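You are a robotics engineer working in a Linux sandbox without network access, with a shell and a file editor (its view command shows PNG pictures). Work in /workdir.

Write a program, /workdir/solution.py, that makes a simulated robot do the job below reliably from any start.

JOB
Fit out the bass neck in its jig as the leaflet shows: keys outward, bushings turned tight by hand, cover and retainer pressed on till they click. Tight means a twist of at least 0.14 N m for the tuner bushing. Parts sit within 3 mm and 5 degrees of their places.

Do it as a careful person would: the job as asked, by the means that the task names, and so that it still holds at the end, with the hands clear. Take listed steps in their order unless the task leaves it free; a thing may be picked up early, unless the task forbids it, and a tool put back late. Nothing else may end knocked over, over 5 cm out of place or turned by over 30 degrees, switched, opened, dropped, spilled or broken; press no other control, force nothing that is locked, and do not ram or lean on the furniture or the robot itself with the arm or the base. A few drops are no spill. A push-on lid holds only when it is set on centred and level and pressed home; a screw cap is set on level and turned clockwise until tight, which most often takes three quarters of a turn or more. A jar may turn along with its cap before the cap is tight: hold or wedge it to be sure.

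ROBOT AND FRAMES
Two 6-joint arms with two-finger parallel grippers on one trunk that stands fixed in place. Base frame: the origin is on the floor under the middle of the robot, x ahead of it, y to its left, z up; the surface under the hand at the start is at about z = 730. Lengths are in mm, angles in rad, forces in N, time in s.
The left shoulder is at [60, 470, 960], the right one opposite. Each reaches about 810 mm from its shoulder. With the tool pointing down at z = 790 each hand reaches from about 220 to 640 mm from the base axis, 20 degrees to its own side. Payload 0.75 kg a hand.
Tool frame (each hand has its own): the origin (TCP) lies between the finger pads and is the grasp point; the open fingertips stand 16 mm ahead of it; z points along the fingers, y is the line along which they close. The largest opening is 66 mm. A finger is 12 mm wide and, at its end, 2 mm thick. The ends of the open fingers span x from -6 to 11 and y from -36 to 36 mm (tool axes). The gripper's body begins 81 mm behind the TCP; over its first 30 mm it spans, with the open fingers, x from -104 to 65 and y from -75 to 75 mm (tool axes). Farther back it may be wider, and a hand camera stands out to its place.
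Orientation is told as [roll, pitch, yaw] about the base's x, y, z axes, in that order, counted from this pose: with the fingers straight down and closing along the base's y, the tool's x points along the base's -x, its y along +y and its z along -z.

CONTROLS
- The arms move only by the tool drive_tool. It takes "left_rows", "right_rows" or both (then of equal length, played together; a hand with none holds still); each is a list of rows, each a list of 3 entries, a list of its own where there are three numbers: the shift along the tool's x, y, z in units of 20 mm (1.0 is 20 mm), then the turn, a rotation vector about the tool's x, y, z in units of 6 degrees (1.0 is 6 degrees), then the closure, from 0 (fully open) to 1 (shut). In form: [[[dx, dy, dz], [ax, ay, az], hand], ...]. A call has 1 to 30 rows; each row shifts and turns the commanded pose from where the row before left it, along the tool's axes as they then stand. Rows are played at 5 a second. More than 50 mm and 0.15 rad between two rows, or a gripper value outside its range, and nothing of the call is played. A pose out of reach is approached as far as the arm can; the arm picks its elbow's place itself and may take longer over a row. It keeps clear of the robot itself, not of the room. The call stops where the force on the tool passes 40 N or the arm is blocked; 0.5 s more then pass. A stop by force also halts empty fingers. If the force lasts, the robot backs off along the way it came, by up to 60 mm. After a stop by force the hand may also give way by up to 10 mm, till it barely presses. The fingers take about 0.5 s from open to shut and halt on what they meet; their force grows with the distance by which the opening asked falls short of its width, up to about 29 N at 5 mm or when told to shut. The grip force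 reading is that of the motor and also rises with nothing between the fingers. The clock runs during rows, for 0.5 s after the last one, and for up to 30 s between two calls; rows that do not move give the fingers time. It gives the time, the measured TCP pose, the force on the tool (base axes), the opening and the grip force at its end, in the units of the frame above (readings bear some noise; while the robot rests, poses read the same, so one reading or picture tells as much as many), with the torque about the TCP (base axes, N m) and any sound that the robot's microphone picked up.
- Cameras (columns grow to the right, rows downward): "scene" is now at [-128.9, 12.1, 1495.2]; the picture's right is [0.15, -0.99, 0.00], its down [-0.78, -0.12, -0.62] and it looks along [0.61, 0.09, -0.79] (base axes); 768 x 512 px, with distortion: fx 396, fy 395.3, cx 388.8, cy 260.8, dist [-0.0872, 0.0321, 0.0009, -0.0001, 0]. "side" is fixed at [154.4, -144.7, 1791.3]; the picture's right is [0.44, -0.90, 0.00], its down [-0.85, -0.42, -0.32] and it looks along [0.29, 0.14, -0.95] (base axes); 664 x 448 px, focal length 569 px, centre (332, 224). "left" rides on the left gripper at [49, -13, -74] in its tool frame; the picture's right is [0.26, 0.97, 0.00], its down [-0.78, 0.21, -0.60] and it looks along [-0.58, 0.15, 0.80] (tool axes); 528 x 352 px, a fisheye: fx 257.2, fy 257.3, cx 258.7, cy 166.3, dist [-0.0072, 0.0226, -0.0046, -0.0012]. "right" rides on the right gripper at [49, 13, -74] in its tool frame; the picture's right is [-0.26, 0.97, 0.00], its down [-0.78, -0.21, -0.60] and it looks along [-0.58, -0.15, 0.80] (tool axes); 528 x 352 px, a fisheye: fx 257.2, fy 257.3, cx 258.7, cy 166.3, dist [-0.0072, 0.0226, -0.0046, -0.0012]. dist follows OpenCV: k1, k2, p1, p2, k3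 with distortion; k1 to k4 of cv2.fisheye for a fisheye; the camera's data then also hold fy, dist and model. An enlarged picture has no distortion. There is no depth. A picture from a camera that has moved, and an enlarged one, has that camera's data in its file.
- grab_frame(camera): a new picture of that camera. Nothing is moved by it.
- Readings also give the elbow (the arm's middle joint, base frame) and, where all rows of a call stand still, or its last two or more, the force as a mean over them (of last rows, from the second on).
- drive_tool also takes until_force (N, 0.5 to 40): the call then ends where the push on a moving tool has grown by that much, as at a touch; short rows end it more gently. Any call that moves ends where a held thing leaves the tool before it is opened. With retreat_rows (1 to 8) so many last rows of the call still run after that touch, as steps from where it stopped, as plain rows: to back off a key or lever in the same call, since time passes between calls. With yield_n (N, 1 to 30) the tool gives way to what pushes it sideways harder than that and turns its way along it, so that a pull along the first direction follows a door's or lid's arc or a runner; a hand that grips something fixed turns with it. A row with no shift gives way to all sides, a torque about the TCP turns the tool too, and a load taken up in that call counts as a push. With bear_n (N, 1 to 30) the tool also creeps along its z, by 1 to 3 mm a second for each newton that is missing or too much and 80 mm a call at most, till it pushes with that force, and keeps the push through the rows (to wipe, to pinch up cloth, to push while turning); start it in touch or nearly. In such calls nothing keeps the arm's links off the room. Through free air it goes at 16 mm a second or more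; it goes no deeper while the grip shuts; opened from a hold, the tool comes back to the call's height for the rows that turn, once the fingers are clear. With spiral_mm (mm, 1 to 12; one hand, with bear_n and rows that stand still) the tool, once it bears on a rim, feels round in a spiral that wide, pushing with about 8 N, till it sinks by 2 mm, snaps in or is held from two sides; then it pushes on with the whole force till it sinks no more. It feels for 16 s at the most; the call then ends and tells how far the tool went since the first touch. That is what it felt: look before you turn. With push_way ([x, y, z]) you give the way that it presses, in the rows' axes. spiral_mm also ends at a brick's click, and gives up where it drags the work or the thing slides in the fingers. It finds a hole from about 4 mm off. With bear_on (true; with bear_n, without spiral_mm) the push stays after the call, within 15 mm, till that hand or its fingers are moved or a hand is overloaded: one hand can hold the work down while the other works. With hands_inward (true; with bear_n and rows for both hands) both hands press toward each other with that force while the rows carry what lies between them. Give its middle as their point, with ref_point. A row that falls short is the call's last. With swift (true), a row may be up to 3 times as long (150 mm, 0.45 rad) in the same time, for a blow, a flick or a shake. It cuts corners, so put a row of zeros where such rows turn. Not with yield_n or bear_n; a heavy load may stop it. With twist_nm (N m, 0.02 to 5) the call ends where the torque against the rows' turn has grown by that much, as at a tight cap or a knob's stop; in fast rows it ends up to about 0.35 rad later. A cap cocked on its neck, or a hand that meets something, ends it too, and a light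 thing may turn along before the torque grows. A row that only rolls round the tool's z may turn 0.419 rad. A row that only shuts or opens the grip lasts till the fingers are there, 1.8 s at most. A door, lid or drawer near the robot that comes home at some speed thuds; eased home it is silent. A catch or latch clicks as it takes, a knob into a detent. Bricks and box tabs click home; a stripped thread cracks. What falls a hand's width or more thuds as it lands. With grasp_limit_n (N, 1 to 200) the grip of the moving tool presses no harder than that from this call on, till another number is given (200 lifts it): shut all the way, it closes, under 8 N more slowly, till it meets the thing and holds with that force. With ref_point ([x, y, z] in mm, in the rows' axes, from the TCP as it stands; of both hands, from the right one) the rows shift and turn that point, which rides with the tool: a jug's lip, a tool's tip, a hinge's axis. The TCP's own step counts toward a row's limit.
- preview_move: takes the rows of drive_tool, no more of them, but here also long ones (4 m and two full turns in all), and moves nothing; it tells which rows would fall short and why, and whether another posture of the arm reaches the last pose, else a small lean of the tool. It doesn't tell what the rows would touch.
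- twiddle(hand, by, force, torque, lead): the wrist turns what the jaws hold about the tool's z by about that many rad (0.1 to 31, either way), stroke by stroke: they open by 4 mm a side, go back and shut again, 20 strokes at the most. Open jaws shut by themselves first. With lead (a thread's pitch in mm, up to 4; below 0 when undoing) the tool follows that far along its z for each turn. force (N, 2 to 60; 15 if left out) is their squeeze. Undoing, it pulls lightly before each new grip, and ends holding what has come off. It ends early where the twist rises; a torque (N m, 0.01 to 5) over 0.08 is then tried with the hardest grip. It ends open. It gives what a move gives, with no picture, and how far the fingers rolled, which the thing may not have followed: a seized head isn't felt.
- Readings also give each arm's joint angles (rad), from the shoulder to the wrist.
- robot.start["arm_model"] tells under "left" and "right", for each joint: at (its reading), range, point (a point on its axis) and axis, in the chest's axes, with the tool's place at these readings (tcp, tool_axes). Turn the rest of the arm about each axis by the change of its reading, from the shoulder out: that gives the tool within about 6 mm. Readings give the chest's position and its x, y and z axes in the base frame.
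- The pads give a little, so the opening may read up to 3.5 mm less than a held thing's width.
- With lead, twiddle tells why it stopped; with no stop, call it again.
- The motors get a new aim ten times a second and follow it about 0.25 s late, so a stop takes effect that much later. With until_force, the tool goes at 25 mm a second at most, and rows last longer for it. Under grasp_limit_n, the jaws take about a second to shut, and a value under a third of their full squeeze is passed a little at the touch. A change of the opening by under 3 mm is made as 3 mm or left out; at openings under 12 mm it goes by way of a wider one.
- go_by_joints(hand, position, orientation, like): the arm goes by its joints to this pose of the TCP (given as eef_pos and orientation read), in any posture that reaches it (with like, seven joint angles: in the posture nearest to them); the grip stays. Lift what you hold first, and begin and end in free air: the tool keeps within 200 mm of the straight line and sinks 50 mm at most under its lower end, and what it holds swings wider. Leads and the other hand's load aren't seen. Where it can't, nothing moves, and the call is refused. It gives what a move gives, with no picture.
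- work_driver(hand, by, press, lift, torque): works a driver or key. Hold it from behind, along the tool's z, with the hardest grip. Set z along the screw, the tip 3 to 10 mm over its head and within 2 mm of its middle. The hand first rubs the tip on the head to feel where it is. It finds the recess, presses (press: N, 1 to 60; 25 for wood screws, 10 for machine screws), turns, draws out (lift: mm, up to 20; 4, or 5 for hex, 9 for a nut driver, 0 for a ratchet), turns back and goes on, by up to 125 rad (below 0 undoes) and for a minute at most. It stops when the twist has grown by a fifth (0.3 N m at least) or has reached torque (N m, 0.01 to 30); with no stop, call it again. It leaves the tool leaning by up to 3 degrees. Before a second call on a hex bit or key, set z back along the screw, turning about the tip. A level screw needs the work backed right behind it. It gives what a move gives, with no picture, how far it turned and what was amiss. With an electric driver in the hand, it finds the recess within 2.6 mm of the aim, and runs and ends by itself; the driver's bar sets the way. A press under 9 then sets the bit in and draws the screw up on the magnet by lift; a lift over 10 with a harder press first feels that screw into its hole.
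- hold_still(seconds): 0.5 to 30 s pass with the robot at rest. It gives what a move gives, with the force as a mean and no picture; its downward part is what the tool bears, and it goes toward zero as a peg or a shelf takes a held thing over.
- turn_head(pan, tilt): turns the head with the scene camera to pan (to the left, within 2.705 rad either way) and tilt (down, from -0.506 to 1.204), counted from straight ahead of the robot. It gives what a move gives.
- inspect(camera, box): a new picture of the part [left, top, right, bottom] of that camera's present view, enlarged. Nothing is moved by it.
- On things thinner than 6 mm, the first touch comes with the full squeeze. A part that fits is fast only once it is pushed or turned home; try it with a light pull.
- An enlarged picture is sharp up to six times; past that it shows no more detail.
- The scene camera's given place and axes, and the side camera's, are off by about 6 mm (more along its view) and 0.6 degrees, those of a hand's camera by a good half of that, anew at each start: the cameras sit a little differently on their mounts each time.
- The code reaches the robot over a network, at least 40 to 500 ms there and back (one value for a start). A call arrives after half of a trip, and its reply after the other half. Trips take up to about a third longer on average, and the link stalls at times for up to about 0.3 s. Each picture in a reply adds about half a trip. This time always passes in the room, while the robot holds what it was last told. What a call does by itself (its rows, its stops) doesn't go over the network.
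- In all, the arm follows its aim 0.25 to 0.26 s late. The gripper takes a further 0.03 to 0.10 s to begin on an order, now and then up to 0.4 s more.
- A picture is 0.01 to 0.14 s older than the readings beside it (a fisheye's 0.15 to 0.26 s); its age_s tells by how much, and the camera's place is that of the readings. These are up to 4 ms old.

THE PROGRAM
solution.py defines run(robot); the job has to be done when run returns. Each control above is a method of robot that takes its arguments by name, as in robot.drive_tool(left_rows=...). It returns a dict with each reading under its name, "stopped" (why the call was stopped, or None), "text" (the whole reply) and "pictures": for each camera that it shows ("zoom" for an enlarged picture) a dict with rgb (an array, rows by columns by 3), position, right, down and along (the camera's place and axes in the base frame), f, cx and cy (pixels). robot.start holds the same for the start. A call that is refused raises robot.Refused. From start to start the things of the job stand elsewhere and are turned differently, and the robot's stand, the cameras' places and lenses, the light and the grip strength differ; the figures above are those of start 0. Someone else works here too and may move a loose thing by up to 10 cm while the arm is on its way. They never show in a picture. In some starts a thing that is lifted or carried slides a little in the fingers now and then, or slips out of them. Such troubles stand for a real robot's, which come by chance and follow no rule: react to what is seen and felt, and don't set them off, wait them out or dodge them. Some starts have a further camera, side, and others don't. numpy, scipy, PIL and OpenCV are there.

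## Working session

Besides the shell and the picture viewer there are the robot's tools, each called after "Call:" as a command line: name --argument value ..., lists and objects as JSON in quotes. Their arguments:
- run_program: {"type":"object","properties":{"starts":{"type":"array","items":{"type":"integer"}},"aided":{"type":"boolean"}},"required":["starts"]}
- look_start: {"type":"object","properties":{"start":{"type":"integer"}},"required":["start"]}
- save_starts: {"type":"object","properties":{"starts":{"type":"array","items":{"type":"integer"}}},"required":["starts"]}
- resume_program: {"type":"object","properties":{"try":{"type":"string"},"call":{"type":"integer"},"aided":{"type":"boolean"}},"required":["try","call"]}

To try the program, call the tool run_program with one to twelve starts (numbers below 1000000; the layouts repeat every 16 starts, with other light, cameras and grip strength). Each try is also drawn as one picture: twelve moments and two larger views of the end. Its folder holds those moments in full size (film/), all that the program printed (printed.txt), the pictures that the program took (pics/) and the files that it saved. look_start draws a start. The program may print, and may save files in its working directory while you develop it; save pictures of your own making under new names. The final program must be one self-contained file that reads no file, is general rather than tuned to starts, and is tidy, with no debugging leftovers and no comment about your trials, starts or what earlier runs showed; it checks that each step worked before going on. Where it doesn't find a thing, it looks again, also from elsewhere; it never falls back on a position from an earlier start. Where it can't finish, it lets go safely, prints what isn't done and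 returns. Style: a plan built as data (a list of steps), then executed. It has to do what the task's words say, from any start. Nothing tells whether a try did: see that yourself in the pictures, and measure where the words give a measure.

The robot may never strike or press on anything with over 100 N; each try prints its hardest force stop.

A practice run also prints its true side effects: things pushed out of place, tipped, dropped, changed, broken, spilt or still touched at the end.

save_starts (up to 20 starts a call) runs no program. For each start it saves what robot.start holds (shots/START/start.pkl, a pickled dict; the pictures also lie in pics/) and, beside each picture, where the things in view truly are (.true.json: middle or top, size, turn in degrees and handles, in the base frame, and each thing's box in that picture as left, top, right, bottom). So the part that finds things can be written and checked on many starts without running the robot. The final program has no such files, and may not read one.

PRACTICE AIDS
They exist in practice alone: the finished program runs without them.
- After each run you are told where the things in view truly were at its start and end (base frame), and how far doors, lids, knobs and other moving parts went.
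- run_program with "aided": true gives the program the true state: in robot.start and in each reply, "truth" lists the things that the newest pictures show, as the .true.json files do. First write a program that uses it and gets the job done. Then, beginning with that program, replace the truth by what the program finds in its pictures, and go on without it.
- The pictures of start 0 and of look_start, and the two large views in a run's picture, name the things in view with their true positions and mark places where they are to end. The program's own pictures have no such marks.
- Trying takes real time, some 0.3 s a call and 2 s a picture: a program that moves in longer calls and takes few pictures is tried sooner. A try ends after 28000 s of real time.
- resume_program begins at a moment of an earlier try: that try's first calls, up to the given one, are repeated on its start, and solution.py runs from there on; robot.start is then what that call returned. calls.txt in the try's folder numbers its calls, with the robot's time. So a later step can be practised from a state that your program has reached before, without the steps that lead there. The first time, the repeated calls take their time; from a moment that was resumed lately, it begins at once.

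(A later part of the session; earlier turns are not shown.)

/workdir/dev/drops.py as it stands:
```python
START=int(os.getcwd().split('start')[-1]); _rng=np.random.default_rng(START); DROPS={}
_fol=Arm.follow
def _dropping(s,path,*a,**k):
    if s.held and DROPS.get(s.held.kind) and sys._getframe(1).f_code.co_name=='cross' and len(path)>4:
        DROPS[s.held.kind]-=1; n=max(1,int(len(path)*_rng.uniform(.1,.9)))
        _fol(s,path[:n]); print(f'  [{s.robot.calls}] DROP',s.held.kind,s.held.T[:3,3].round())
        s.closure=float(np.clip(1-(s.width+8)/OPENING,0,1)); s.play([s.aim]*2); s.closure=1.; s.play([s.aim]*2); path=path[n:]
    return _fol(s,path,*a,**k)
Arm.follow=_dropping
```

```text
truly, at the start (base frame, mm): bass neck middle [344.0, 45.0, 753.0], turned -90.0 degrees; bass tuner middle [626.0, 381.0, 766.0], turned 45.0 degrees; tuner washer middle [416.0, 275.0, 749.0], turned -90.0 degrees; bass tuner middle [590.0, 278.0, 766.0], turned -90.0 degrees; tuner washer middle [416.0, 219.0, 749.0], turned -90.0 degrees; bass tuner middle [590.0, 216.0, 766.0], turned -90.0 degrees; tuner washer middle [416.0, 163.0, 749.0], turned -90.0 degrees; bass tuner middle [590.0, 154.0, 766.0], turned -90.0 degrees; tuner washer middle [416.0, 107.0, 749.0], turned -90.0 degrees; bass tuner middle [590.0, 92.0, 766.0], turned -90.0 degrees; tuner washer middle [416.0, 51.0, 749.0], turned -90.0 degrees; bone nut middle [358.0, -315.0, 744.0], turned 92.0 degrees; tuner bushing middle [405.0, -327.0, 748.0], turned -4.0 degrees; tuner bushing middle [453.0, -403.0, 748.0], turned -90.0 degrees; tuner bushing middle [504.0, -376.0, 748.0], turned 120.0 degrees; tuner bushing middle [541.0, -403.0, 748.0], turned -90.0 degrees
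truly, at the end (base frame, mm): bass neck middle [495.0, 28.0, 782.0], turned -90.0 degrees; bass tuner middle [626.0, 381.0, 766.0], turned 45.0 degrees; tuner washer middle [416.0, 275.0, 749.0], turned -90.0 degrees; bass tuner middle [590.0, 278.0, 766.0], turned -90.0 degrees; tuner washer middle [416.0, 219.0, 749.0], turned -90.0 degrees; bass tuner middle [590.0, 216.0, 766.0], turned -90.0 degrees; tuner washer middle [416.0, 163.0, 749.0], turned -90.0 degrees; bass tuner middle [590.0, 154.0, 766.0], turned -90.0 degrees; tuner washer middle [519.0, -276.0, 787.0], turned -177.0 degrees; bass tuner middle [540.0, -283.0, 782.0], turned -90.0 degrees; tuner washer middle [437.0, -62.0, 741.0], turned -90.0 degrees; bone nut middle [406.0, -229.0, 742.0], turned 176.0 degrees; tuner bushing middle [519.0, -277.0, 786.0], turned -63.0 degrees; tuner bushing middle [452.0, -402.0, 748.0], turned -90.0 degrees; tuner bushing middle [504.0, -376.0, 748.0], turned 120.0 degrees; tuner bushing middle [541.0, -403.0, 748.0], turned -90.0 degrees
Could not put washer 1 on its post: the washer is not in the fingers as it should be.
!!   at call 167
Could not turn bushing 1 tight: the bushing is not in the fingers as it should be.
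!!   at call 246
Could not press the cover on: the cover is not in the fingers as it should be.
!!   at call 389
Could not press the cover on: no way is seen to carry the cover.
!!   at call 513
Could not press the cover on: no way is seen to carry the cover.
!!   at call 519
Could not press the cover on: a cover is not where it was seen.
!!   at call 536
!! gave up at step 19 call 540
Could not press the retainer on: the retainer is not in the fingers as it should be.
!!   at call 560
Could not press the retainer on: the retainer is not in its hole.
!!   at call 667
Could not press the retainer on: the fingers did not close on the retainer.
!!   at call 676
Could not press the retainer on: stopped in row 6 (left hand): the held thing left the tool; the commanded pose is now the measured one.
!!   at call 793
!! gave up at step 20 call 798
== done 8:230 13:341 18:369 t 2242.2 cpu 946

start 326: the program ran to its end; ended at 3448 s after 1114 calls; force stops 0; side effects: none; picture: runs/055_start326/film.png
truly, at the start (base frame, mm): bass neck middle [344.0, 145.0, 753.0], turned -90.0 degrees; bass tuner middle [662.0, 459.0, 766.0], turned -70.0 degrees; tuner washer middle [416.0, 375.0, 749.0], turned -90.0 degrees; bass tuner middle [590.0, 378.0, 766.0], turned -90.0 degrees; tuner washer middle [416.0, 319.0, 749.0], turned -90.0 degrees; bass tuner middle [690.0, 297.0, 766.0], turned -140.0 degrees; tuner washer middle [416.0, 263.0, 749.0], turned -90.0 degrees; bass tuner middle [590.0, 254.0, 766.0], turned -90.0 degrees; tuner washer middle [416.0, 207.0, 749.0], turned -90.0 degrees; bass tuner middle [590.0, 192.0, 766.0], turned -90.0 degrees; tuner washer middle [416.0, 151.0, 749.0], turned -90.0 degrees; bone nut middle [582.0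, -143.0, 744.0], turned 19.0 degrees; tuner bushing middle [409.0, -247.0, 748.0], turned -90.0 degrees; tuner bushing middle [458.0, -341.0, 748.0], turned 127.0 degrees; tuner bushing middle [497.0, -247.0, 748.0], turned -90.0 degrees; tuner bushing middle [520.0, -351.0, 738.0], turned 88.0 degrees
truly, at the end (base frame, mm): bass neck middle [489.0, 146.0, 780.0], turned -90.0 degrees; bass tuner middle [662.0, 459.0, 766.0], turned -70.0 degrees; tuner washer middle [416.0, 375.0, 749.0], turned -90.0 degrees; bass tuner middle [590.0, 378.0, 766.0], turned -90.0 degrees; tuner washer middle [416.0, 319.0, 749.0], turned -90.0 degrees; bass tuner middle [690.0, 297.0, 766.0], turned -140.0 degrees; tuner washer middle [416.0, 263.0, 749.0], turned -90.0 degrees; bass tuner middle [590.0, 254.0, 766.0], turned -90.0 degrees; tuner washer middle [416.0, 207.0, 749.0], turned -90.0 degrees; bass tuner middle [532.0, -62.0, 782.0], turned -91.0 degrees; tuner washer middle [511.0, -54.0, 784.0], turned 163.0 degrees; bone nut middle [489.0, 23.0, 792.0], turned 90.0 degrees; tuner bushing middle [409.0, -246.0, 748.0], turned -88.0 degrees; tuner bushing middle [458.0, -341.0, 748.0], turned 127.0 degrees; tuner bushing middle [511.0, -54.0, 783.0], turned -45.0 degrees; tuner bushing middle [520.0, -351.0, 738.0], turned 88.0 degrees
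Could not lay the neck over the posts: stopped in row 6 (left hand): the held thing left the tool; the commanded pose is now the measured one.
!!   at call 106
Could not put washer 1 on its post: left hand out of reach, approached as far as the arm can.
!!   at call 198
Could not turn bushing 1 tight: the bushing is not in the fingers as it should be.
!!   at call 277
Could not set the nut in its slot: a place is out of reach.
!!   at call 413
Could not set the nut in its slot: a place is out of reach.
!!   at call 429
Could not set the nut in its slot: the nut is not in the fingers as it should be.
!!   at call 451
Could not press the cover on: the cover is not in the fingers as it should be.
!!   at call 506
Could not press the cover on: the fingers did not close on the cover.
!!   at call 541
Could not press the cover on: the cover does not click.
!!   at call 583
Could not press the cover on: the cover does not click.
!!   at call 619
!! gave up at step 19 call 621
Could not press the retainer on: the retainer is not in the fingers as it should be.
!!   at call 638
Could not press the retainer on: no retainer is found.
!!   at call 802
Could not press the retainer on: no retainer is found.
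!!   at call 954
Could not press the retainer on: no retainer is found.
!!   at call 1110
!! gave up at step 20 call 1112
== done 8:259 13:399 18:484 t 3448.2 cpu 1676

start 327: the program ran to its end; ended at 1668 s after 752 calls; force stops 0; side effects: none; picture: runs/055_start327/film.png
truly, at the start (base frame, mm): bass neck middle [394.0, 45.0, 753.0], turned -90.0 degrees; bass tuner middle [634.0, 376.0, 766.0], turned 178.0 degrees; tuner washer middle [466.0, 275.0, 749.0], turned -90.0 degrees; bass tuner middle [640.0, 278.0, 766.0], turned -90.0 degrees; tuner washer middle [466.0, 219.0, 749.0], turned -90.0 degrees; bass tuner middle [640.0, 216.0, 766.0], turned -90.0 degrees; tuner washer middle [466.0, 163.0, 749.0], turned -90.0 degrees; bass tuner middle [740.0, 192.0, 766.0], turned -58.0 degrees; tuner washer middle [466.0, 107.0, 749.0], turned -90.0 degrees; bass tuner middle [640.0, 92.0, 766.0], turned -90.0 degrees; tuner washer middle [466.0, 51.0, 749.0], turned -90.0 degrees; bone nut middle [595.0, -348.0, 744.0], turned -36.0 degrees; tuner bushing middle [438.0, -354.0, 748.0], turned -123.0 degrees; tuner bushing middle [472.0, -453.0, 738.0], turned 162.0 degrees; tuner bushing middle [552.0, -366.0, 748.0], turned -104.0 degrees; tuner bushing middle [579.0, -496.0, 738.0], turned -15.0 degrees
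truly, at the end (base frame, mm): bass neck middle [540.0, 46.0, 780.0], turned -90.0 degrees; bass tuner middle [634.0, 376.0, 766.0], turned 178.0 degrees; tuner washer middle [466.0, 275.0, 749.0], turned -90.0 degrees; bass tuner middle [640.0, 278.0, 766.0], turned -90.0 degrees; tuner washer middle [466.0, 219.0, 749.0], turned -90.0 degrees; bass tuner middle [640.0, 216.0, 766.0], turned -90.0 degrees; tuner washer middle [466.0, 163.0, 749.0], turned -90.0 degrees; bass tuner middle [740.0, 192.0, 766.0], turned -58.0 degrees; tuner washer middle [563.0, -258.0, 783.0], turned -60.0 degrees; bass tuner middle [584.0, -265.0, 778.0], turned -90.0 degrees; tuner washer middle [536.0, -114.0, 783.0], turned -56.0 degrees; bone nut middle [652.0, -146.0, 755.0], turned -176.0 degrees; tuner bushing middle [438.0, -354.0, 748.0], turned -122.0 degrees; tuner bushing middle [472.0, -453.0, 738.0], turned 162.0 degrees; tuner bushing middle [471.0, -342.0, 749.0], turned -61.0 degrees; tuner bushing middle [579.0, -496.0, 738.0], turned -15.0 degrees
Could not put washer 1 on its post: the washer is not in the fingers as it should be.
!!   at call 169
Could not turn bushing 1 tight: the bushing is not in the fingers as it should be.
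!!   at call 250
Could not set the nut in its slot: the nut does not sit right.
!!   at call 373
Could not set the nut in its slot: the fingers did not close on the nut.
!!   at call 381
Could not set the nut in its slot: no way is seen to carry the nut.
!!   at call 419
Could not set the nut in its slot: no way is seen to carry the nut.
!!   at call 425
!! gave up at step 18 call 431
Could not press the cover on: the cover is not in the fingers as it should be.
!!   at call 489
Could not press the cover on: no way is seen to carry the cover.
!!   at call 536
Could not press the cover on: no way is seen to carry the cover.
!!   at call 574
Could not press the cover on: no way is seen to carry the cover.
!!   at call 580
!! gave up at step 19 call 586
Could not press the retainer on: the retainer is not in the fingers as it should be.
!!   at call 604
Could not press the retainer on: stopped in row 6 (left hand): the held thing left the tool; the commanded pose is now the measured one.
!!   at call 714
Could not press the retainer on: stopped in row 5 (left hand): the held thing left the tool; the commanded pose is now the measured one.
!!   at call 731
Could not press the retainer on: stopped in row 6 (left hand): the held thing left the tool; the commanded pose is now the measured one.
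!!   at call 745
!! gave up at step 20 call 750
== done 7:149 8:229 13:346 t 1668.3 cpu 634

start 331: the program ran to its end; ended at 1988 s after 731 calls; force stops 0; side effects: none; picture: runs/055_start331/film.png
truly, at the start (base frame, mm): bass neck middle [294.0, 145.0, 753.0], turned -90.0 degrees; bass tuner middle [557.0, 470.0, 766.0], turned -3.0 degrees; tuner washer middle [366.0, 375.0, 749.0], turned -90.0 degrees; bass tuner middle [540.0, 378.0, 766.0], turned -90.0 degrees; tuner washer middle [366.0, 319.0, 749.0], turned -90.0 degrees; bass tuner middle [634.0, 376.0, 766.0], turned -38.0 degrees; tuner washer middle [366.0, 263.0, 749.0], turned -90.0 degrees; bass tuner middle [540.0, 254.0, 766.0], turned -90.0 degrees; tuner washer middle [366.0, 207.0, 749.0], turned -90.0 degrees; bass tuner middle [628.0, 269.0, 766.0], turned -66.0 degrees; tuner washer middle [366.0, 151.0, 749.0], turned -90.0 degrees; bone nut middle [236.0, -287.0, 744.0], turned -123.0 degrees; tuner bushing middle [335.0, -232.0, 748.0], turned 17.0 degrees; tuner bushing middle [403.0, -303.0, 748.0], turned -90.0 degrees; tuner bushing middle [447.0, -247.0, 748.0], turned -90.0 degrees; tuner bushing middle [500.0, -297.0, 748.0], turned -36.0 degrees
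truly, at the end (base frame, mm): bass neck middle [439.0, 145.0, 780.0], turned -90.0 degrees; bass tuner middle [557.0, 470.0, 766.0], turned -3.0 degrees; tuner washer middle [366.0, 375.0, 749.0], turned -90.0 degrees; bass tuner middle [540.0, 378.0, 766.0], turned -90.0 degrees; tuner washer middle [366.0, 319.0, 749.0], turned -90.0 degrees; bass tuner middle [634.0, 376.0, 766.0], turned -38.0 degrees; tuner washer middle [366.0, 263.0, 749.0], turned -90.0 degrees; bass tuner middle [482.0, -63.0, 782.0], turned -92.0 degrees; tuner washer middle [366.0, 207.0, 749.0], turned -90.0 degrees; bass tuner middle [628.0, 269.0, 766.0], turned -66.0 degrees; tuner washer middle [461.0, -55.0, 784.0], turned 170.0 degrees; bone nut middle [439.0, 23.0, 792.0], turned 90.0 degrees; tuner bushing middle [386.0, -174.0, 749.0], turned -90.0 degrees; tuner bushing middle [403.0, -303.0, 748.0], turned -90.0 degrees; tuner bushing middle [447.0, -247.0, 748.0], turned -90.0 degrees; tuner bushing middle [500.0, -297.0, 748.0], turned -36.0 degrees
Could not put washer 1 on its post: the washer is not in the fingers as it should be.
!!   at call 149
Could not turn bushing 1 tight: the bushing is not in the fingers as it should be.
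!!   at call 224
Could not set the nut in its slot: the nut does not sit right.
!!   at call 358
Could not set the nut in its slot: the fingers did not close on the nut.
!!   at call 375
Could not press the cover on: the cover is not in the fingers as it should be.
!!   at call 454
Could not press the retainer on: the retainer is not in the fingers as it should be.
!!   at call 655
== done 18:435 19:529 20:729 t 1988.1 cpu 592

start 334: the program ran to its end; ended at 3289 s after 1054 calls; force stops 0; side effects: none; picture: runs/055_start334/film.png
truly, at the start (base frame, mm): bass neck middle [344.0, 195.0, 753.0], turned -90.0 degrees; bass tuner middle [590.0, 490.0, 766.0], turned -90.0 degrees; tuner washer middle [416.0, 425.0, 749.0], turned -90.0 degrees; bass tuner middle [590.0, 428.0, 766.0], turned -90.0 degrees; tuner washer middle [416.0, 369.0, 749.0], turned -90.0 degrees; bass tuner middle [679.0, 437.0, 766.0], turned -130.0 degrees; tuner washer middle [416.0, 313.0, 749.0], turned -90.0 degrees; bass tuner middle [675.0, 343.0, 766.0], turned -57.0 degrees; tuner washer middle [416.0, 257.0, 749.0], turned -90.0 degrees; bass tuner middle [590.0, 242.0, 766.0], turned -90.0 degrees; tuner washer middle [416.0, 201.0, 749.0], turned -90.0 degrees; bone nut middle [271.0, -191.0, 734.0], turned 169.0 degrees; tuner bushing middle [388.0, -209.0, 748.0], turned -43.0 degrees; tuner bushing middle [446.0, -291.0, 748.0], turned -173.0 degrees; tuner bushing middle [497.0, -197.0, 748.0], turned -90.0 degrees; tuner bushing middle [543.0, -304.0, 738.0], turned -105.0 degrees
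truly, at the end (base frame, mm): bass neck middle [490.0, 195.0, 780.0], turned -90.0 degrees; bass tuner middle [590.0, 490.0, 766.0], turned -90.0 degrees; tuner washer middle [416.0, 425.0, 749.0], turned -90.0 degrees; bass tuner middle [590.0, 428.0, 766.0], turned -90.0 degrees; tuner washer middle [416.0, 369.0, 749.0], turned -90.0 degrees; bass tuner middle [679.0, 437.0, 766.0], turned -130.0 degrees; tuner washer middle [416.0, 313.0, 749.0], turned -90.0 degrees; bass tuner middle [675.0, 343.0, 766.0], turned -57.0 degrees; tuner washer middle [416.0, 257.0, 749.0], turned -90.0 degrees; bass tuner middle [535.0, -13.0, 778.0], turned -91.0 degrees; tuner washer middle [436.0, 118.0, 741.0], turned -67.0 degrees; bone nut middle [344.0, -104.0, 742.0], turned 165.0 degrees; tuner bushing middle [388.0, -209.0, 748.0], turned -41.0 degrees; tuner bushing middle [446.0, -291.0, 748.0], turned -173.0 degrees; tuner bushing middle [497.0, -197.0, 748.0], turned -90.0 degrees; tuner bushing middle [543.0, -304.0, 738.0], turned -105.0 degrees
Could not put washer 1 on its post: the washer is not in the fingers as it should be.
!!   at call 146
Could not put washer 1 on its post: a washer is not where it was seen.
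!!   at call 156
Could not put washer 1 on its post: stopped in row 4 (left hand): the held thing left the tool; the commanded pose is now the measured one.
!!   at call 200
Could not put washer 1 on its post: stopped in row 3 (left hand): the held thing left the tool; the commanded pose is now the measured one.
!!   at call 214
!! gave up at step 8 call 219
Could not turn bushing 1 tight: the bushing is not in the fingers as it should be.
!!   at call 238
Could not set the nut in its slot: the nut is not in the fingers as it should be.
!!   at call 423
Could not set the nut in its slot: the fingers did not close on the nut.
!!   at call 473
Could not set the nut in its slot: right hand out of reach, approached as far as the arm can.
!!   at call 497
Could not set the nut in its slot: right hand out of reach, approached as far as the arm can.
!!   at call 500
!! gave up at step 18 call 502
Could not press the cover on: the cover is not in the fingers as it should be.
!!   at call 532
Could not press the cover on: a place is out of reach.
!!   at call 574
Could not press the cover on: a place is out of reach.
!!   at call 576
Could not press the cover on: a place is out of reach.
!!   at call 578
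!! gave up at step 19 call 580
Could not press the retainer on: the retainer is not in the fingers as it should be.
!!   at call 598
Could not press the retainer on: no retainer is found.
!!   at call 756
Could not press the retainer on: no retainer is found.
!!   at call 912
Could not press the retainer on: no retainer is found.
!!   at call 1050
!! gave up at step 20 call 1052
== done 2:88 7:127 13:394 t 3288.5 cpu 1339

start 323: the program ran to its end; ended at 4487 s after 1173 calls; force stops 0; side effects: none; picture: runs/055_start323/film.png
truly, at the start (base frame, mm): bass neck middle [294.0, 145.0, 753.0], turned -90.0 degrees; bass tuner middle [530.0, 496.0, 768.0], turned 172.0 degrees; tuner washer middle [366.0, 375.0, 749.0], turned -90.0 degrees; bass tuner middle [540.0, 378.0, 766.0], turned -90.0 degrees; tuner washer middle [366.0, 319.0, 749.0], turned -90.0 degrees; bass tuner middle [615.0, 473.0, 766.0], turned 24.0 degrees; tuner washer middle [366.0, 263.0, 749.0], turned -90.0 degrees; bass tuner middle [540.0, 254.0, 766.0], turned -90.0 degrees; tuner washer middle [366.0, 207.0, 749.0], turned -90.0 degrees; bass tuner middle [620.0, 291.0, 766.0], turned 9.0 degrees; tuner washer middle [366.0, 151.0, 749.0], turned -90.0 degrees; bone nut middle [376.0, -229.0, 744.0], turned -114.0 degrees; tuner bushing middle [364.0, -181.0, 748.0], turned -142.0 degrees; tuner bushing middle [434.0, -342.0, 748.0], turned -132.0 degrees; tuner bushing middle [453.0, -273.0, 748.0], turned -109.0 degrees; tuner bushing middle [481.0, -330.0, 748.0], turned 78.0 degrees
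truly, at the end (base frame, mm): bass neck middle [294.0, 145.0, 753.0], turned -90.0 degrees; bass tuner middle [396.0, -138.0, 778.0], turned 89.0 degrees; tuner washer middle [366.0, 375.0, 749.0], turned -90.0 degrees; bass tuner middle [396.0, -86.0, 778.0], turned 90.0 degrees; tuner washer middle [366.0, 319.0, 749.0], turned -90.0 degrees; bass tuner middle [485.0, -114.0, 778.0], turned -90.0 degrees; tuner washer middle [366.0, 263.0, 749.0], turned -90.0 degrees; bass tuner middle [485.0, -62.0, 777.0], turned -90.0 degrees; tuner washer middle [366.0, 207.0, 749.0], turned -90.0 degrees; bass tuner middle [506.0, -76.0, 764.0], turned -20.0 degrees; tuner washer middle [366.0, 151.0, 749.0], turned -90.0 degrees; bone nut middle [376.0, -229.0, 744.0], turned -114.0 degrees; tuner bushing middle [364.0, -181.0, 748.0], turned -142.0 degrees; tuner bushing middle [434.0, -342.0, 748.0], turned -132.0 degrees; tuner bushing middle [453.0, -273.0, 748.0], turned -109.0 degrees; tuner bushing middle [481.0, -330.0, 748.0], turned 78.0 degrees
Could not set tuner 1 in its pocket, key outward: the tuner is not in the fingers as it should be.
!!   at call 107
Could not set tuner 1 in its pocket, key outward: the tuner is not in the fingers as it should be.
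!!   at call 164
Could not set tuner 2 in its pocket, key outward: the tuner is not in the fingers as it should be.
!!   at call 244
Could not set tuner 5 in its pocket, key outward: no tuner is found.
!!   at call 557
Could not set tuner 5 in its pocket, key outward: no tuner is found.
!!   at call 713
Could not set tuner 5 in its pocket, key outward: no tuner is found.
!!   at call 867
Could not set tuner 5 in its pocket, key outward: no tuner is found.
!!   at call 1015
Could not set tuner 5 in its pocket, key outward: no tuner is found.
!!   at call 1169
!! gave up at step 6 call 1171
== done 3:304 4:329 5:411 t 4487.1 cpu 2857

start 328: the program ran to its end; ended at 1320 s after 520 calls; force stops 0; side effects: none; picture: runs/055_start328/film.png
truly, at the start (base frame, mm): bass neck middle [344.0, 195.0, 753.0], turned -90.0 degrees; bass tuner middle [643.0, 551.0, 764.0], turned -123.0 degrees; tuner washer middle [416.0, 425.0, 749.0], turned -90.0 degrees; bass tuner middle [590.0, 428.0, 766.0], turned -90.0 degrees; tuner washer middle [416.0, 369.0, 749.0], turned -90.0 degrees; bass tuner middle [647.0, 375.0, 766.0], turned 88.0 degrees; tuner washer middle [416.0, 313.0, 749.0], turned -90.0 degrees; bass tuner middle [590.0, 304.0, 766.0], turned -90.0 degrees; tuner washer middle [416.0, 257.0, 749.0], turned -90.0 degrees; bass tuner middle [677.0, 234.0, 766.0], turned -80.0 degrees; tuner washer middle [416.0, 201.0, 749.0], turned -90.0 degrees; bone nut middle [354.0, -303.0, 734.0], turned 92.0 degrees; tuner bushing middle [404.0, -165.0, 748.0], turned -136.0 degrees; tuner bushing middle [418.0, -330.0, 738.0], turned 15.0 degrees; tuner bushing middle [478.0, -189.0, 748.0], turned 51.0 degrees; tuner bushing middle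 [514.0, -265.0, 748.0], turned 175.0 degrees
truly, at the end (base frame, mm): bass neck middle [345.0, 197.0, 753.0], turned -90.0 degrees; bass tuner middle [647.0, 554.0, 761.0], turned -121.0 degrees; tuner washer middle [417.0, 427.0, 749.0], turned -90.0 degrees; bass tuner middle [600.0, 382.0, 766.0], turned -118.0 degrees; tuner washer middle [417.0, 371.0, 749.0], turned -90.0 degrees; bass tuner middle [450.0, -30.0, 778.0], turned 91.0 degrees; tuner washer middle [417.0, 315.0, 749.0], turned -90.0 degrees; bass tuner middle [541.0, 250.0, 771.0], turned -91.0 degrees; tuner washer middle [417.0, 259.0, 749.0], turned -90.0 degrees; bass tuner middle [541.0, -1.0, 776.0], turned -83.0 degrees; tuner washer middle [417.0, 203.0, 749.0], turned -90.0 degrees; bone nut middle [354.0, -303.0, 734.0], turned 92.0 degrees; tuner bushing middle [405.0, -163.0, 748.0], turned -136.0 degrees; tuner bushing middle [418.0, -330.0, 738.0], turned 15.0 degrees; tuner bushing middle [479.0, -187.0, 748.0], turned 52.0 degrees; tuner bushing middle [515.0, -263.0, 748.0], turned 176.0 degrees
Could not set tuner 1 in its pocket, key outward: the tuner is not in the fingers as it should be.
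!!   at call 79
Could not set tuner 1 in its pocket, key outward: the tuner is not in the fingers as it should be.
!!   at call 129
Could not set tuner 1 in its pocket, key outward: the tuner is not in the fingers as it should be.
!!   at call 180
Could not set tuner 2 in its pocket, key outward: a place is out of reach.
!!   at call 271
Could not set tuner 2 in its pocket, key outward: a place is out of reach.
!!   at call 318
Could not set tuner 2 in its pocket, key outward: the tuner does not go in.
!!   at call 391
Could not set tuner 2 in its pocket, key outward: a place is out of reach.
!!   at call 452
Could not set tuner 2 in its pocket, key outward: a place is out of reach.
!!   at call 512
!! gave up at step 3 call 518
== done 0:62 1:62 2:243 t 1319.9 cpu 440

start 329: the program ran to its end; ended at 1011 s after 437 calls; force stops 0; side effects: none; picture: runs/055_start329/film.png
truly, at the start (base frame, mm): bass neck middle [345.0, -5.0, 753.0], turned -90.0 degrees; bass tuner middle [600.0, 232.0, 766.0], turned -49.0 degrees; tuner washer middle [417.0, 225.0, 749.0], turned -90.0 degrees; bass tuner middle [619.0, 370.0, 759.0], turned 54.0 degrees; tuner washer middle [417.0, 169.0, 749.0], turned -90.0 degrees; bass tuner middle [588.0, 29.0, 766.0], turned -78.0 degrees; tuner washer middle [417.0, 113.0, 749.0], turned -90.0 degrees; bass tuner middle [662.0, 133.0, 766.0], turned 111.0 degrees; tuner washer middle [417.0, 57.0, 749.0], turned -90.0 degrees; bass tuner middle [681.0, 50.0, 766.0], turned -108.0 degrees; tuner washer middle [417.0, 1.0, 749.0], turned -90.0 degrees; bone nut middle [271.0, -372.0, 734.0], turned 1.0 degrees; tuner bushing middle [417.0, -377.0, 748.0], turned -96.0 degrees; tuner bushing middle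 [461.0, -446.0, 748.0], turned -81.0 degrees; tuner bushing middle [519.0, -399.0, 748.0], turned 166.0 degrees; tuner bushing middle [541.0, -453.0, 748.0], turned -90.0 degrees
truly, at the end (base frame, mm): bass neck middle [345.0, -5.0, 753.0], turned -90.0 degrees; bass tuner middle [535.0, -264.0, 778.0], turned -90.0 degrees; tuner washer middle [417.0, 225.0, 749.0], turned -90.0 degrees; bass tuner middle [446.0, -236.0, 778.0], turned 90.0 degrees; tuner washer middle [417.0, 169.0, 749.0], turned -90.0 degrees; bass tuner middle [535.0, -212.0, 778.0], turned -90.0 degrees; tuner washer middle [417.0, 113.0, 749.0], turned -90.0 degrees; bass tuner middle [446.0, -288.0, 778.0], turned 90.0 degrees; tuner washer middle [417.0, 57.0, 749.0], turned -90.0 degrees; bass tuner middle [535.0, -316.0, 778.0], turned -91.0 degrees; tuner washer middle [417.0, 1.0, 749.0], turned -90.0 degrees; bone nut middle [271.0, -372.0, 734.0], turned 1.0 degrees; tuner bushing middle [417.0, -377.0, 748.0], turned -96.0 degrees; tuner bushing middle [461.0, -446.0, 748.0], turned -81.0 degrees; tuner bushing middle [519.0, -399.0, 748.0], turned 166.0 degrees; tuner bushing middle [541.0, -453.0, 748.0], turned -90.0 degrees
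Could not set tuner 1 in its pocket, key outward: the tuner is not in the fingers as it should be.
!!   at call 83
Could not set tuner 1 in its pocket, key outward: the tuner is not in the fingers as it should be.
!!   at call 132
== done 4:360 5:392 6:435 t 1011.1 cpu 449

start 333: the program ran to its end; ended at 809 s after 328 calls; force stops 0; side effects: none; picture: runs/055_start333/film.png
truly, at the start (base frame, mm): bass neck middle [344.0, 145.0, 753.0], turned -90.0 degrees; bass tuner middle [690.0, 411.0, 766.0], turned -48.0 degrees; tuner washer middle [416.0, 375.0, 749.0], turned -90.0 degrees; bass tuner middle [590.0, 378.0, 766.0], turned -90.0 degrees; tuner washer middle [416.0, 319.0, 749.0], turned -90.0 degrees; bass tuner middle [651.0, 521.0, 759.0], turned 17.0 degrees; tuner washer middle [416.0, 263.0, 749.0], turned -90.0 degrees; bass tuner middle [644.0, 296.0, 766.0], turned -157.0 degrees; tuner washer middle [416.0, 207.0, 749.0], turned -90.0 degrees; bass tuner middle [605.0, 205.0, 766.0], turned -13.0 degrees; tuner washer middle [416.0, 151.0, 749.0], turned -90.0 degrees; bone nut middle [288.0, -266.0, 744.0], turned -7.0 degrees; tuner bushing middle [430.0, -229.0, 748.0], turned 116.0 degrees; tuner bushing middle [453.0, -303.0, 748.0], turned -90.0 degrees; tuner bushing middle [502.0, -228.0, 748.0], turned -10.0 degrees; tuner bushing middle [517.0, -286.0, 748.0], turned -118.0 degrees
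truly, at the end (base frame, mm): bass neck middle [344.0, 145.0, 753.0], turned -90.0 degrees; bass tuner middle [675.0, 419.0, 766.0], turned -43.0 degrees; tuner washer middle [416.0, 375.0, 749.0], turned -90.0 degrees; bass tuner middle [566.0, 208.0, 752.0], turned 24.0 degrees; tuner washer middle [416.0, 319.0, 749.0], turned -90.0 degrees; bass tuner middle [651.0, 521.0, 759.0], turned 17.0 degrees; tuner washer middle [416.0, 263.0, 749.0], turned -90.0 degrees; bass tuner middle [489.0, -3.0, 778.0], turned 57.0 degrees; tuner washer middle [416.0, 207.0, 749.0], turned -90.0 degrees; bass tuner middle [592.0, -21.0, 752.0], turned -29.0 degrees; tuner washer middle [416.0, 151.0, 749.0], turned -90.0 degrees; bone nut middle [288.0, -266.0, 744.0], turned -7.0 degrees; tuner bushing middle [430.0, -229.0, 748.0], turned 116.0 degrees; tuner bushing middle [453.0, -303.0, 748.0], turned -90.0 degrees; tuner bushing middle [502.0, -228.0, 748.0], turned -10.0 degrees; tuner bushing middle [517.0, -286.0, 748.0], turned -118.0 degrees
Could not set tuner 1 in its pocket, key outward: the tuner is not in the fingers as it should be.
!!   at call 81
Could not set tuner 1 in its pocket, key outward: the tuner is not in the fingers as it should be.
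!!   at call 134
Could not set tuner 1 in its pocket, key outward: the tuner is not in the fingers as it should be.
!!   at call 186
Could not set tuner 1 in its pocket, key outward: the tuner does not go in.
!!   at call 291
Could not set tuner 1 in its pocket, key outward: the fingers do not get round the tuner.
!!   at call 324
!! gave up at step 2 call 326
== done 0:62 1:62 t 808.8 cpu 358
```

```bash
cd /workdir; dev/lg 055_start327 690 750 | cut -c1-200
```

```text
[692] look r kit:0.83/218
[694] look r kit:0.86/269 neck:0.86/556
[696] look r kit:0.83/136 neck:0.78/926
[700] look l kit:0.90/144 neck:0.81/939
[702] look l kit:0.81/353 neck:0.83/868
[704] look l kit:0.78/150
[706] look l kit:0.81/459 neck:0.93/291
[706] examine retainer [72. 62. -0.] -> [('retainer', ([72.5, 62. , 18.8]), 'up', ([0.01, 0.01, -1.]), 95)] ['retainer:0.64/238'] calls 2 cpu 1.5
[706] t=1564.5 plan retainer left final=False from [73. 62. 19.] to [-0. -51. 8.] tilt 51 -40 st [453, 491] w=16 d=3.0 poor=False cpu 0.8
[708] look l kit:0.80/551 retainer:0.47/432 d[0.02 0.27 0.61 | 0.0 0.0 1.0]
[710] settle 2x [-0.27 0.83 -0.59]
[711] look l kit:0.71/385 retainer:0.52/372 d[-0.13 0.03 0.09 | 0.0 -0.0 3.6]
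[713] grip 0 -> 16.1 9.4
Could not press the retainer on: stopped in row 6 (left hand): the held thing left the tool; the commanded pose is now the measured one.
!! at call 714
[715] grip 12 -> 12.0 0.0
[719] look l kit:0.83/406 neck:0.94/282
[719] examine retainer [72. 62. 0.] -> [('retainer', ([72.7, 62. , 18.8]), 'up', ([0.01, 0.01, -1.]), 81)] ['retainer:0.71/150'] calls 3 cpu 1.1
#### step 20 press the retainer on call 719 t 1592.8
[719] t=1592.8 plan retainer left final=False from [73. 62. 19.] to [-0. -51. 8.] tilt -40 50 st [465, 479] w=16 d=3.0 poor=False cpu 0.7
[721] look l kit:0.75/434 retainer:0.78/340 d[-0.78 0.30 0.15 | -0.1 -0.1 1.1]
[723] settle 2x [0.11 -0.43 0.45]
[724] look l kit:0.72/366 retainer:0.77/373
[725] push [-0.4 2.08 1.15] F [-4.6 4.3 7.8] w 36.8 Mz -0.03
[726] move [-0.74 -0.62 -1.21] F [-0.3 1.4 -0.9]
[727] look l kit:0.76/417 retainer:0.78/352
[728] settle 1x [0.24 0.63 0.69]
[729] push [-0.9 2.35 1.4] F [-2.3 4.2 3.4] w 36.1 Mz 0.03
[730] grip 0 -> 16.1 8.4
Could not press the retainer on: stopped in row 5 (left hand): the held thing left the tool; the commanded pose is now the measured one.
!! at call 731
[732] grip 12 -> 12.0 0.1
[736] look l kit:0.85/401 neck:0.94/280
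[736] examine retainer [71. 62. 0.] -> [('retainer', ([72.7, 61.8, 18.8]), 'up', ([0.01, 0.01, -1.]), 95)] ['retainer:0.70/144 d[0.27 -0.31 0.02 | 0.1 0.1 1.4]'] calls 3 
#### step 20 press the retainer on call 736 t 1633.1
[736] t=1633.1 plan retainer left final=False from [73. 62. 19.] to [-0. -51. 8.] tilt 51 -40 st [404, 490] w=16 d=3.0 poor=False cpu 0.7
[738] look l kit:0.79/421 retainer:0.49/422
[741] settle 3x [-0.2 0.56 -0.83]
[742] look l kit:0.81/300 retainer:0.49/408
[744] grip 0 -> 15.9 9.7
Could not press the retainer on: stopped in row 6 (left hand): the held thing left the tool; the commanded pose is now the measured one.
!! at call 745
[746] grip 12 -> 12.0 0.0
[750] look l kit:0.85/396 neck:0.94/276
[750] examine retainer [72. 62. 0.] -> [('retainer', ([72.5, 62. , 18.8]), 'up', ([0.01, 0.01, -1.]), 92)] ['retainer:0.70/149'] calls 3 cpu 0.6
!! gave up at step 20 call 750
== done 7:149 8:229 13:346 t 1668.3 cpu 634
```

```bash
cd /workdir; cat dev/e26.py; cat dev/ov; dev/ov 055_start327 708,711,719,721,724,727 && echo ok
```

```text
def run(robot):
    import traceback
    rb=Proxy(robot); f=Fitter(rb); attempt(f,PLAN[0]); checkpoint(f,'0')
    arm=f.arms['right']; rng=np.random.default_rng(int(abs(arm.base[0,3])*1000)%100000); sh=apply(arm.base,shoulder('right'))
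    spots=[(x,y,0) for x in (-8,66) for y in range(-300,-20,10)]
    f.kit  # neck still lies at x=0, so use the strip between neck and jig
    spot=min([np.array((70.,y,0)) for y in range(-140,-39,5)],key=lambda p:abs(length((p-sh)[:2])-590))
    for k in range(3):
        try:
            a,part,goal=f.bring('washer',[at(*spot)]); f.set_down(a,goal); break
        except Trouble as e: print('Could not',e); f.recover(e.lost)
    log=open('trials.txt','w',buffering=1)
    for n in range(26):
        try:
            part=min(f.parts('washer'),key=lambda p:length(p.T[:3,3]-spot))
            if length(part.T[:3,3]-spot)>40 or not part.sure: 
                part=f.examine('washer',spot)
            tilt=rng.choice([10,22,35,35,-25,-35]); force=rng.choice([4,9,200]); push=rng.choice([4,11]); more=rng.choice([8,20]); off=rng.choice([-2,0,2]); c=part.T[:3,3]*(1,1,0)
            def tool_for(c,yaw): return tool_at(c+0.2*Z+off*np.sign(tilt)*rz(yaw)@X,yaw,tilt*DEG)@at(-TIP[0]-4.6*np.sign(tilt),0,-TIP[2])
            yaws=[y for y in arm.heading(c)+np.arange(0,360,10)*DEG if f.room(shifted(tool_for(c,y),4*Z),44,part,cap=3)>2]
            cost=arm.strain(np.array([tool_for(c,y) for y in yaws])); yaw=yaws[cost.argmin()]
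            if cost.min()==np.inf: continue
            pinch=KINDS['washer'].pinches[1]; opening=21.5+more; arm.closure=1-opening/OPENING
            f.travel(arm,shifted(tool_for(c,yaw),24*Z)); f.look(arm,c,part,ON_THE_FLAT); c=part.T[:3,3]*(1,1,0)
            arm.settle(shifted(tool_for(c,yaw),8*Z),1.0,3); f.look(arm,c,part,ON_THE_FLAT); c=part.T[:3,3]*(1,1,0); T=tool_for(c,yaw)
            arm.follow(arm.line(shifted(T,-Z),5),pushing(4))
            if push>4: arm.follow([arm.joints(shifted(T,-Z))]*2,pushing(push))
            miss=gap(T,arm.tool); F=arm.force[2]; way=rz(yaw)@X*np.sign(tilt)
            arm.grip(0,force); w=arm.width; miss2=gap(T,arm.tool)
            row=[tilt,force,push,more,off,miss[:3]@way,miss[:3]@T[:3,1],miss[2],miss[3:]@way/DEG,F,w,miss2[2],joints_for('right',inv(arm.base)@T)[1]]
            if w>17:
                inside=inv(arm.tool)@part.T; inside[1,3]-=apply(inside,pinch.point)[1]
                part.put(inside,about(apply(inside,pinch.point),inside,(1,.3,.7,.8,4,3)),arm); arm.held,arm.job,arm.taken_at=part,Carry(arm,inv(inside),pinch,None,False,False),arm.tool
                try:
                    arm.move(shifted(arm.tool,22*Z),6); f.check_hold(arm)
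                    corner=apply(arm.tool,(TIP[0]+4.6*np.sign(tilt),0,TIP[2])); d=part.T[:3,3]-corner
                    row+=[1,d@way,d[2],angle_between(part.T[:3,2],Z)/DEG,arm.width]
                    arm.move(f.holding_at(arm,at(*spot),2.5),8); f.release(arm,at(*spot),spread(2,.1,.2,3))
                except Trouble as e: row+=[-1,0,0,0,arm.width]; f.recover(part)
            else:
                row+=[0,0,0,0,0]; arm.grip(30); arm.move(shifted(arm.tool,25*Z),9); part.put(part.T,spread(4,.1,.2,3))
            log.write(' '.join('%.2f'%v for v in row)+'\n')
        except (Trouble,rb.Refused) as e: print('trouble',e); f.recover(None)
        except Exception: print('!! '+traceback.format_exc()[-500:]); break
    print('== done',rb.calls,rb.t)
#!/usr/bin/env python
# ov RUN [first last [cols [size]]] or ov RUN n1,n2,n3 : montage of overlays -> /tmp/a.png
import sys,glob,cv2,re
exec(open('/workdir/dev/plot.py').read())
d=sorted(glob.glob("/workdir/runs/"+sys.argv[1]+"*"))[0]; fs=sorted(glob.glob(d+'/ov_*.jpg')); num=lambda f:int(re.findall(r'ov_(\d+)',f)[0]); a=sys.argv[2:]
if a and ',' in a[0]: want=[int(x) for x in a[0].split(',') if x]; fs=[f for f in fs if num(f) in want]; a=[0,0]+a[1:]
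elif a: fs=[f for f in fs if int(a[0])<=num(f)<=int(a[1])]
cols=int(a[2]) if len(a)>2 else 4; size=int(a[3]) if len(a)>3 else 400
ims=[cv2.imread(f) for f in fs[:24]]; ims=[cv2.resize(i,None,fx=size/i.shape[1],fy=size/i.shape[1],interpolation=cv2.INTER_AREA) for i in ims]
grid(ims,min(cols,len(ims)),'/tmp/a.png'); print([num(f) for f in fs])
[708, 711, 719, 721, 724, 727]
ok
```

```bash
cd /workdir; grep -h -B4 "held thing left" runs/055_*/log.txt | grep -E "plan|grip 0|push|held" | cut -c1-150 | head -70; grep -h -A2 "grip 0 ->" runs/052_start219/log.txt | tail -30 | cut -c1-150
```

```text
  [891] grip 0 -> 16.3 10.0
Could not press the retainer on: stopped in row 6 (left hand): the held thing left the tool; the commanded pose is now the measured one.
  [906] grip 0 -> 16.0 9.7
Could not press the retainer on: stopped in row 6 (left hand): the held thing left the tool; the commanded pose is now the measured one.
  [919] push [-0.74  0.79  1.38] F [-3.1  3.   2.7] w 36.0 Mz -0.01 
  [920] grip 0 -> 16.3 10.0
Could not press the retainer on: stopped in row 5 (left hand): the held thing left the tool; the commanded pose is now the measured one.
  [777] push [-0.8   1.71  1.32] F [-2.8  2.9  4.6] w 36.2 Mz -0.00 
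  [778] grip 0 -> 15.9 9.4
Could not press the retainer on: stopped in row 6 (left hand): the held thing left the tool; the commanded pose is now the measured one.
  [795] grip 0 -> 16.2 8.8
Could not press the retainer on: stopped in row 6 (right hand): the held thing left the tool; the commanded pose is now the measured one.
  [810] push [-1.07  0.    1.64] F [-2.3  1.8  4.6] w 36.5 Mz -0.06 
  [811] grip 0 -> 15.9 8.8
Could not press the retainer on: stopped in row 1 (left hand): the held thing left the tool; the commanded pose is now the measured one.
  [926] push [-0.58  0.63  1.66] F [-7.8  7.7 12.1] w 36.6 Mz -0.09 
  [927] grip 0 -> 16.0 9.4
Could not press the retainer on: stopped in row 6 (left hand): the held thing left the tool; the commanded pose is now the measured one.
  [253] push [-0.87 -0.91  1.38] F [ 0.  -2.2  7.8] w 42.6 Mz -0.12 
  [254] grip 0 -> 22.4 3.4
  [255] grip 0 -> 18.6 9.6
Could not put washer 1 on its post: stopped in row 3 (right hand): the held thing left the tool; the commanded pose is now the measured one.
  [791] push [-1.56  1.65  0.97] F [-4.1  2.5  7.6] w 36.7 Mz -0.11 
  [792] grip 0 -> 16.3 9.6
Could not press the retainer on: stopped in row 6 (left hand): the held thing left the tool; the commanded pose is now the measured one.
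  [105] grip 0 -> 49.6 32.8
Could not lay the neck over the posts: stopped in row 6 (left hand): the held thing left the tool; the commanded pose is now the measured one.
  [713] grip 0 -> 16.1 9.4
Could not press the retainer on: stopped in row 6 (left hand): the held thing left the tool; the commanded pose is now the measured one.
  [729] push [-0.9   2.35  1.4 ] F [-2.3  4.2  3.4] w 36.1 Mz 0.03 
  [730] grip 0 -> 16.1 8.4
Could not press the retainer on: stopped in row 5 (left hand): the held thing left the tool; the commanded pose is now the measured one.
  [744] grip 0 -> 15.9 9.7
Could not press the retainer on: stopped in row 6 (left hand): the held thing left the tool; the commanded pose is now the measured one.
  [198] push [-1.43  1.27  2.13] F [-2.1  2.2  2. ] w 42.0 Mz 0.02 
  [199] grip 0 -> 19.2 4.5
Could not put washer 1 on its post: stopped in row 4 (left hand): the held thing left the tool; the commanded pose is now the measured one.
  [211] push [-0.44  0.7   2.49] F [ 0.3 -0.8  1.4] w 42.0 Mz 0.03 
  [212] push [-0.64  0.2   2.19] F [-0.69  0.16  7.09] w 42.0 Mz -0.09 
  [213] grip 0 -> 20.8 1.1
Could not put washer 1 on its post: stopped in row 3 (left hand): the held thing left the tool; the commanded pose is now the measured one.
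  [740] look r kit:0.74/163 neck:0.90/733 nut:0.59/480
  [742] settle 2x [ 0.21 -0.22  0.49]
--
  [809] grip 0 -> 44.4 7.5
  [810] move [ 0.11  0.16 -0.09] F [ 1.7  2.7 -2. ]
  [811] look r kit:0.96/454 nut:0.70/792 d[0.09 -0.02 -0.88 | 1.1 0.1 0.4]
  [812] grip 0 -> 44.0 27.1
  [814] look r kit:0.76/323 neck:0.73/1024 nut:0.72/793
  [817] settle 3x [-0.1  -0.64  0.47]
--
  [835] grip 0 -> 30.4 8.1
  [836] move [-0.23  0.35 -1.24] F [ 2.5  1.2 -1.9]
  [837] look r kit:0.98/818 cover:0.71/515 d[0.25 -0.79 -0.40 | -2.1 -0.9 -0.6]
  [838] grip 0 -> 29.6 27.8
  [840] look r kit:0.79/129 neck:0.81/891 cover:0.79/499
  [842] settle 2x [-0.15  0.3   0.79]
--
  [867] grip 0 -> 14.8 8.6
  [868] move [0.9  0.15 0.48] F [-1.  -0.1 -1.1]
  [869] look r retainer:0.72/312
  [870] grip 0 -> 14.4 25.7
  [872] look r retainer:0.60/303
  [873] move [ 0.27 -0.13  1.07] F [-2.  -0.8  0.9]
--
  [886] grip 0 -> 14.8 7.6
  [887] move [-0.56 -1.63 -2.66] F [ 2.2  4.6 -2. ]
  [888] look r kit:0.70/122 retainer:0.80/277
  [889] grip 0 -> 14.4 25.5
  [891] look r kit:0.82/121 neck:0.87/583 retainer:0.80/262
  [894] settle 3x [-1.08  0.37 -0.8 ]
```

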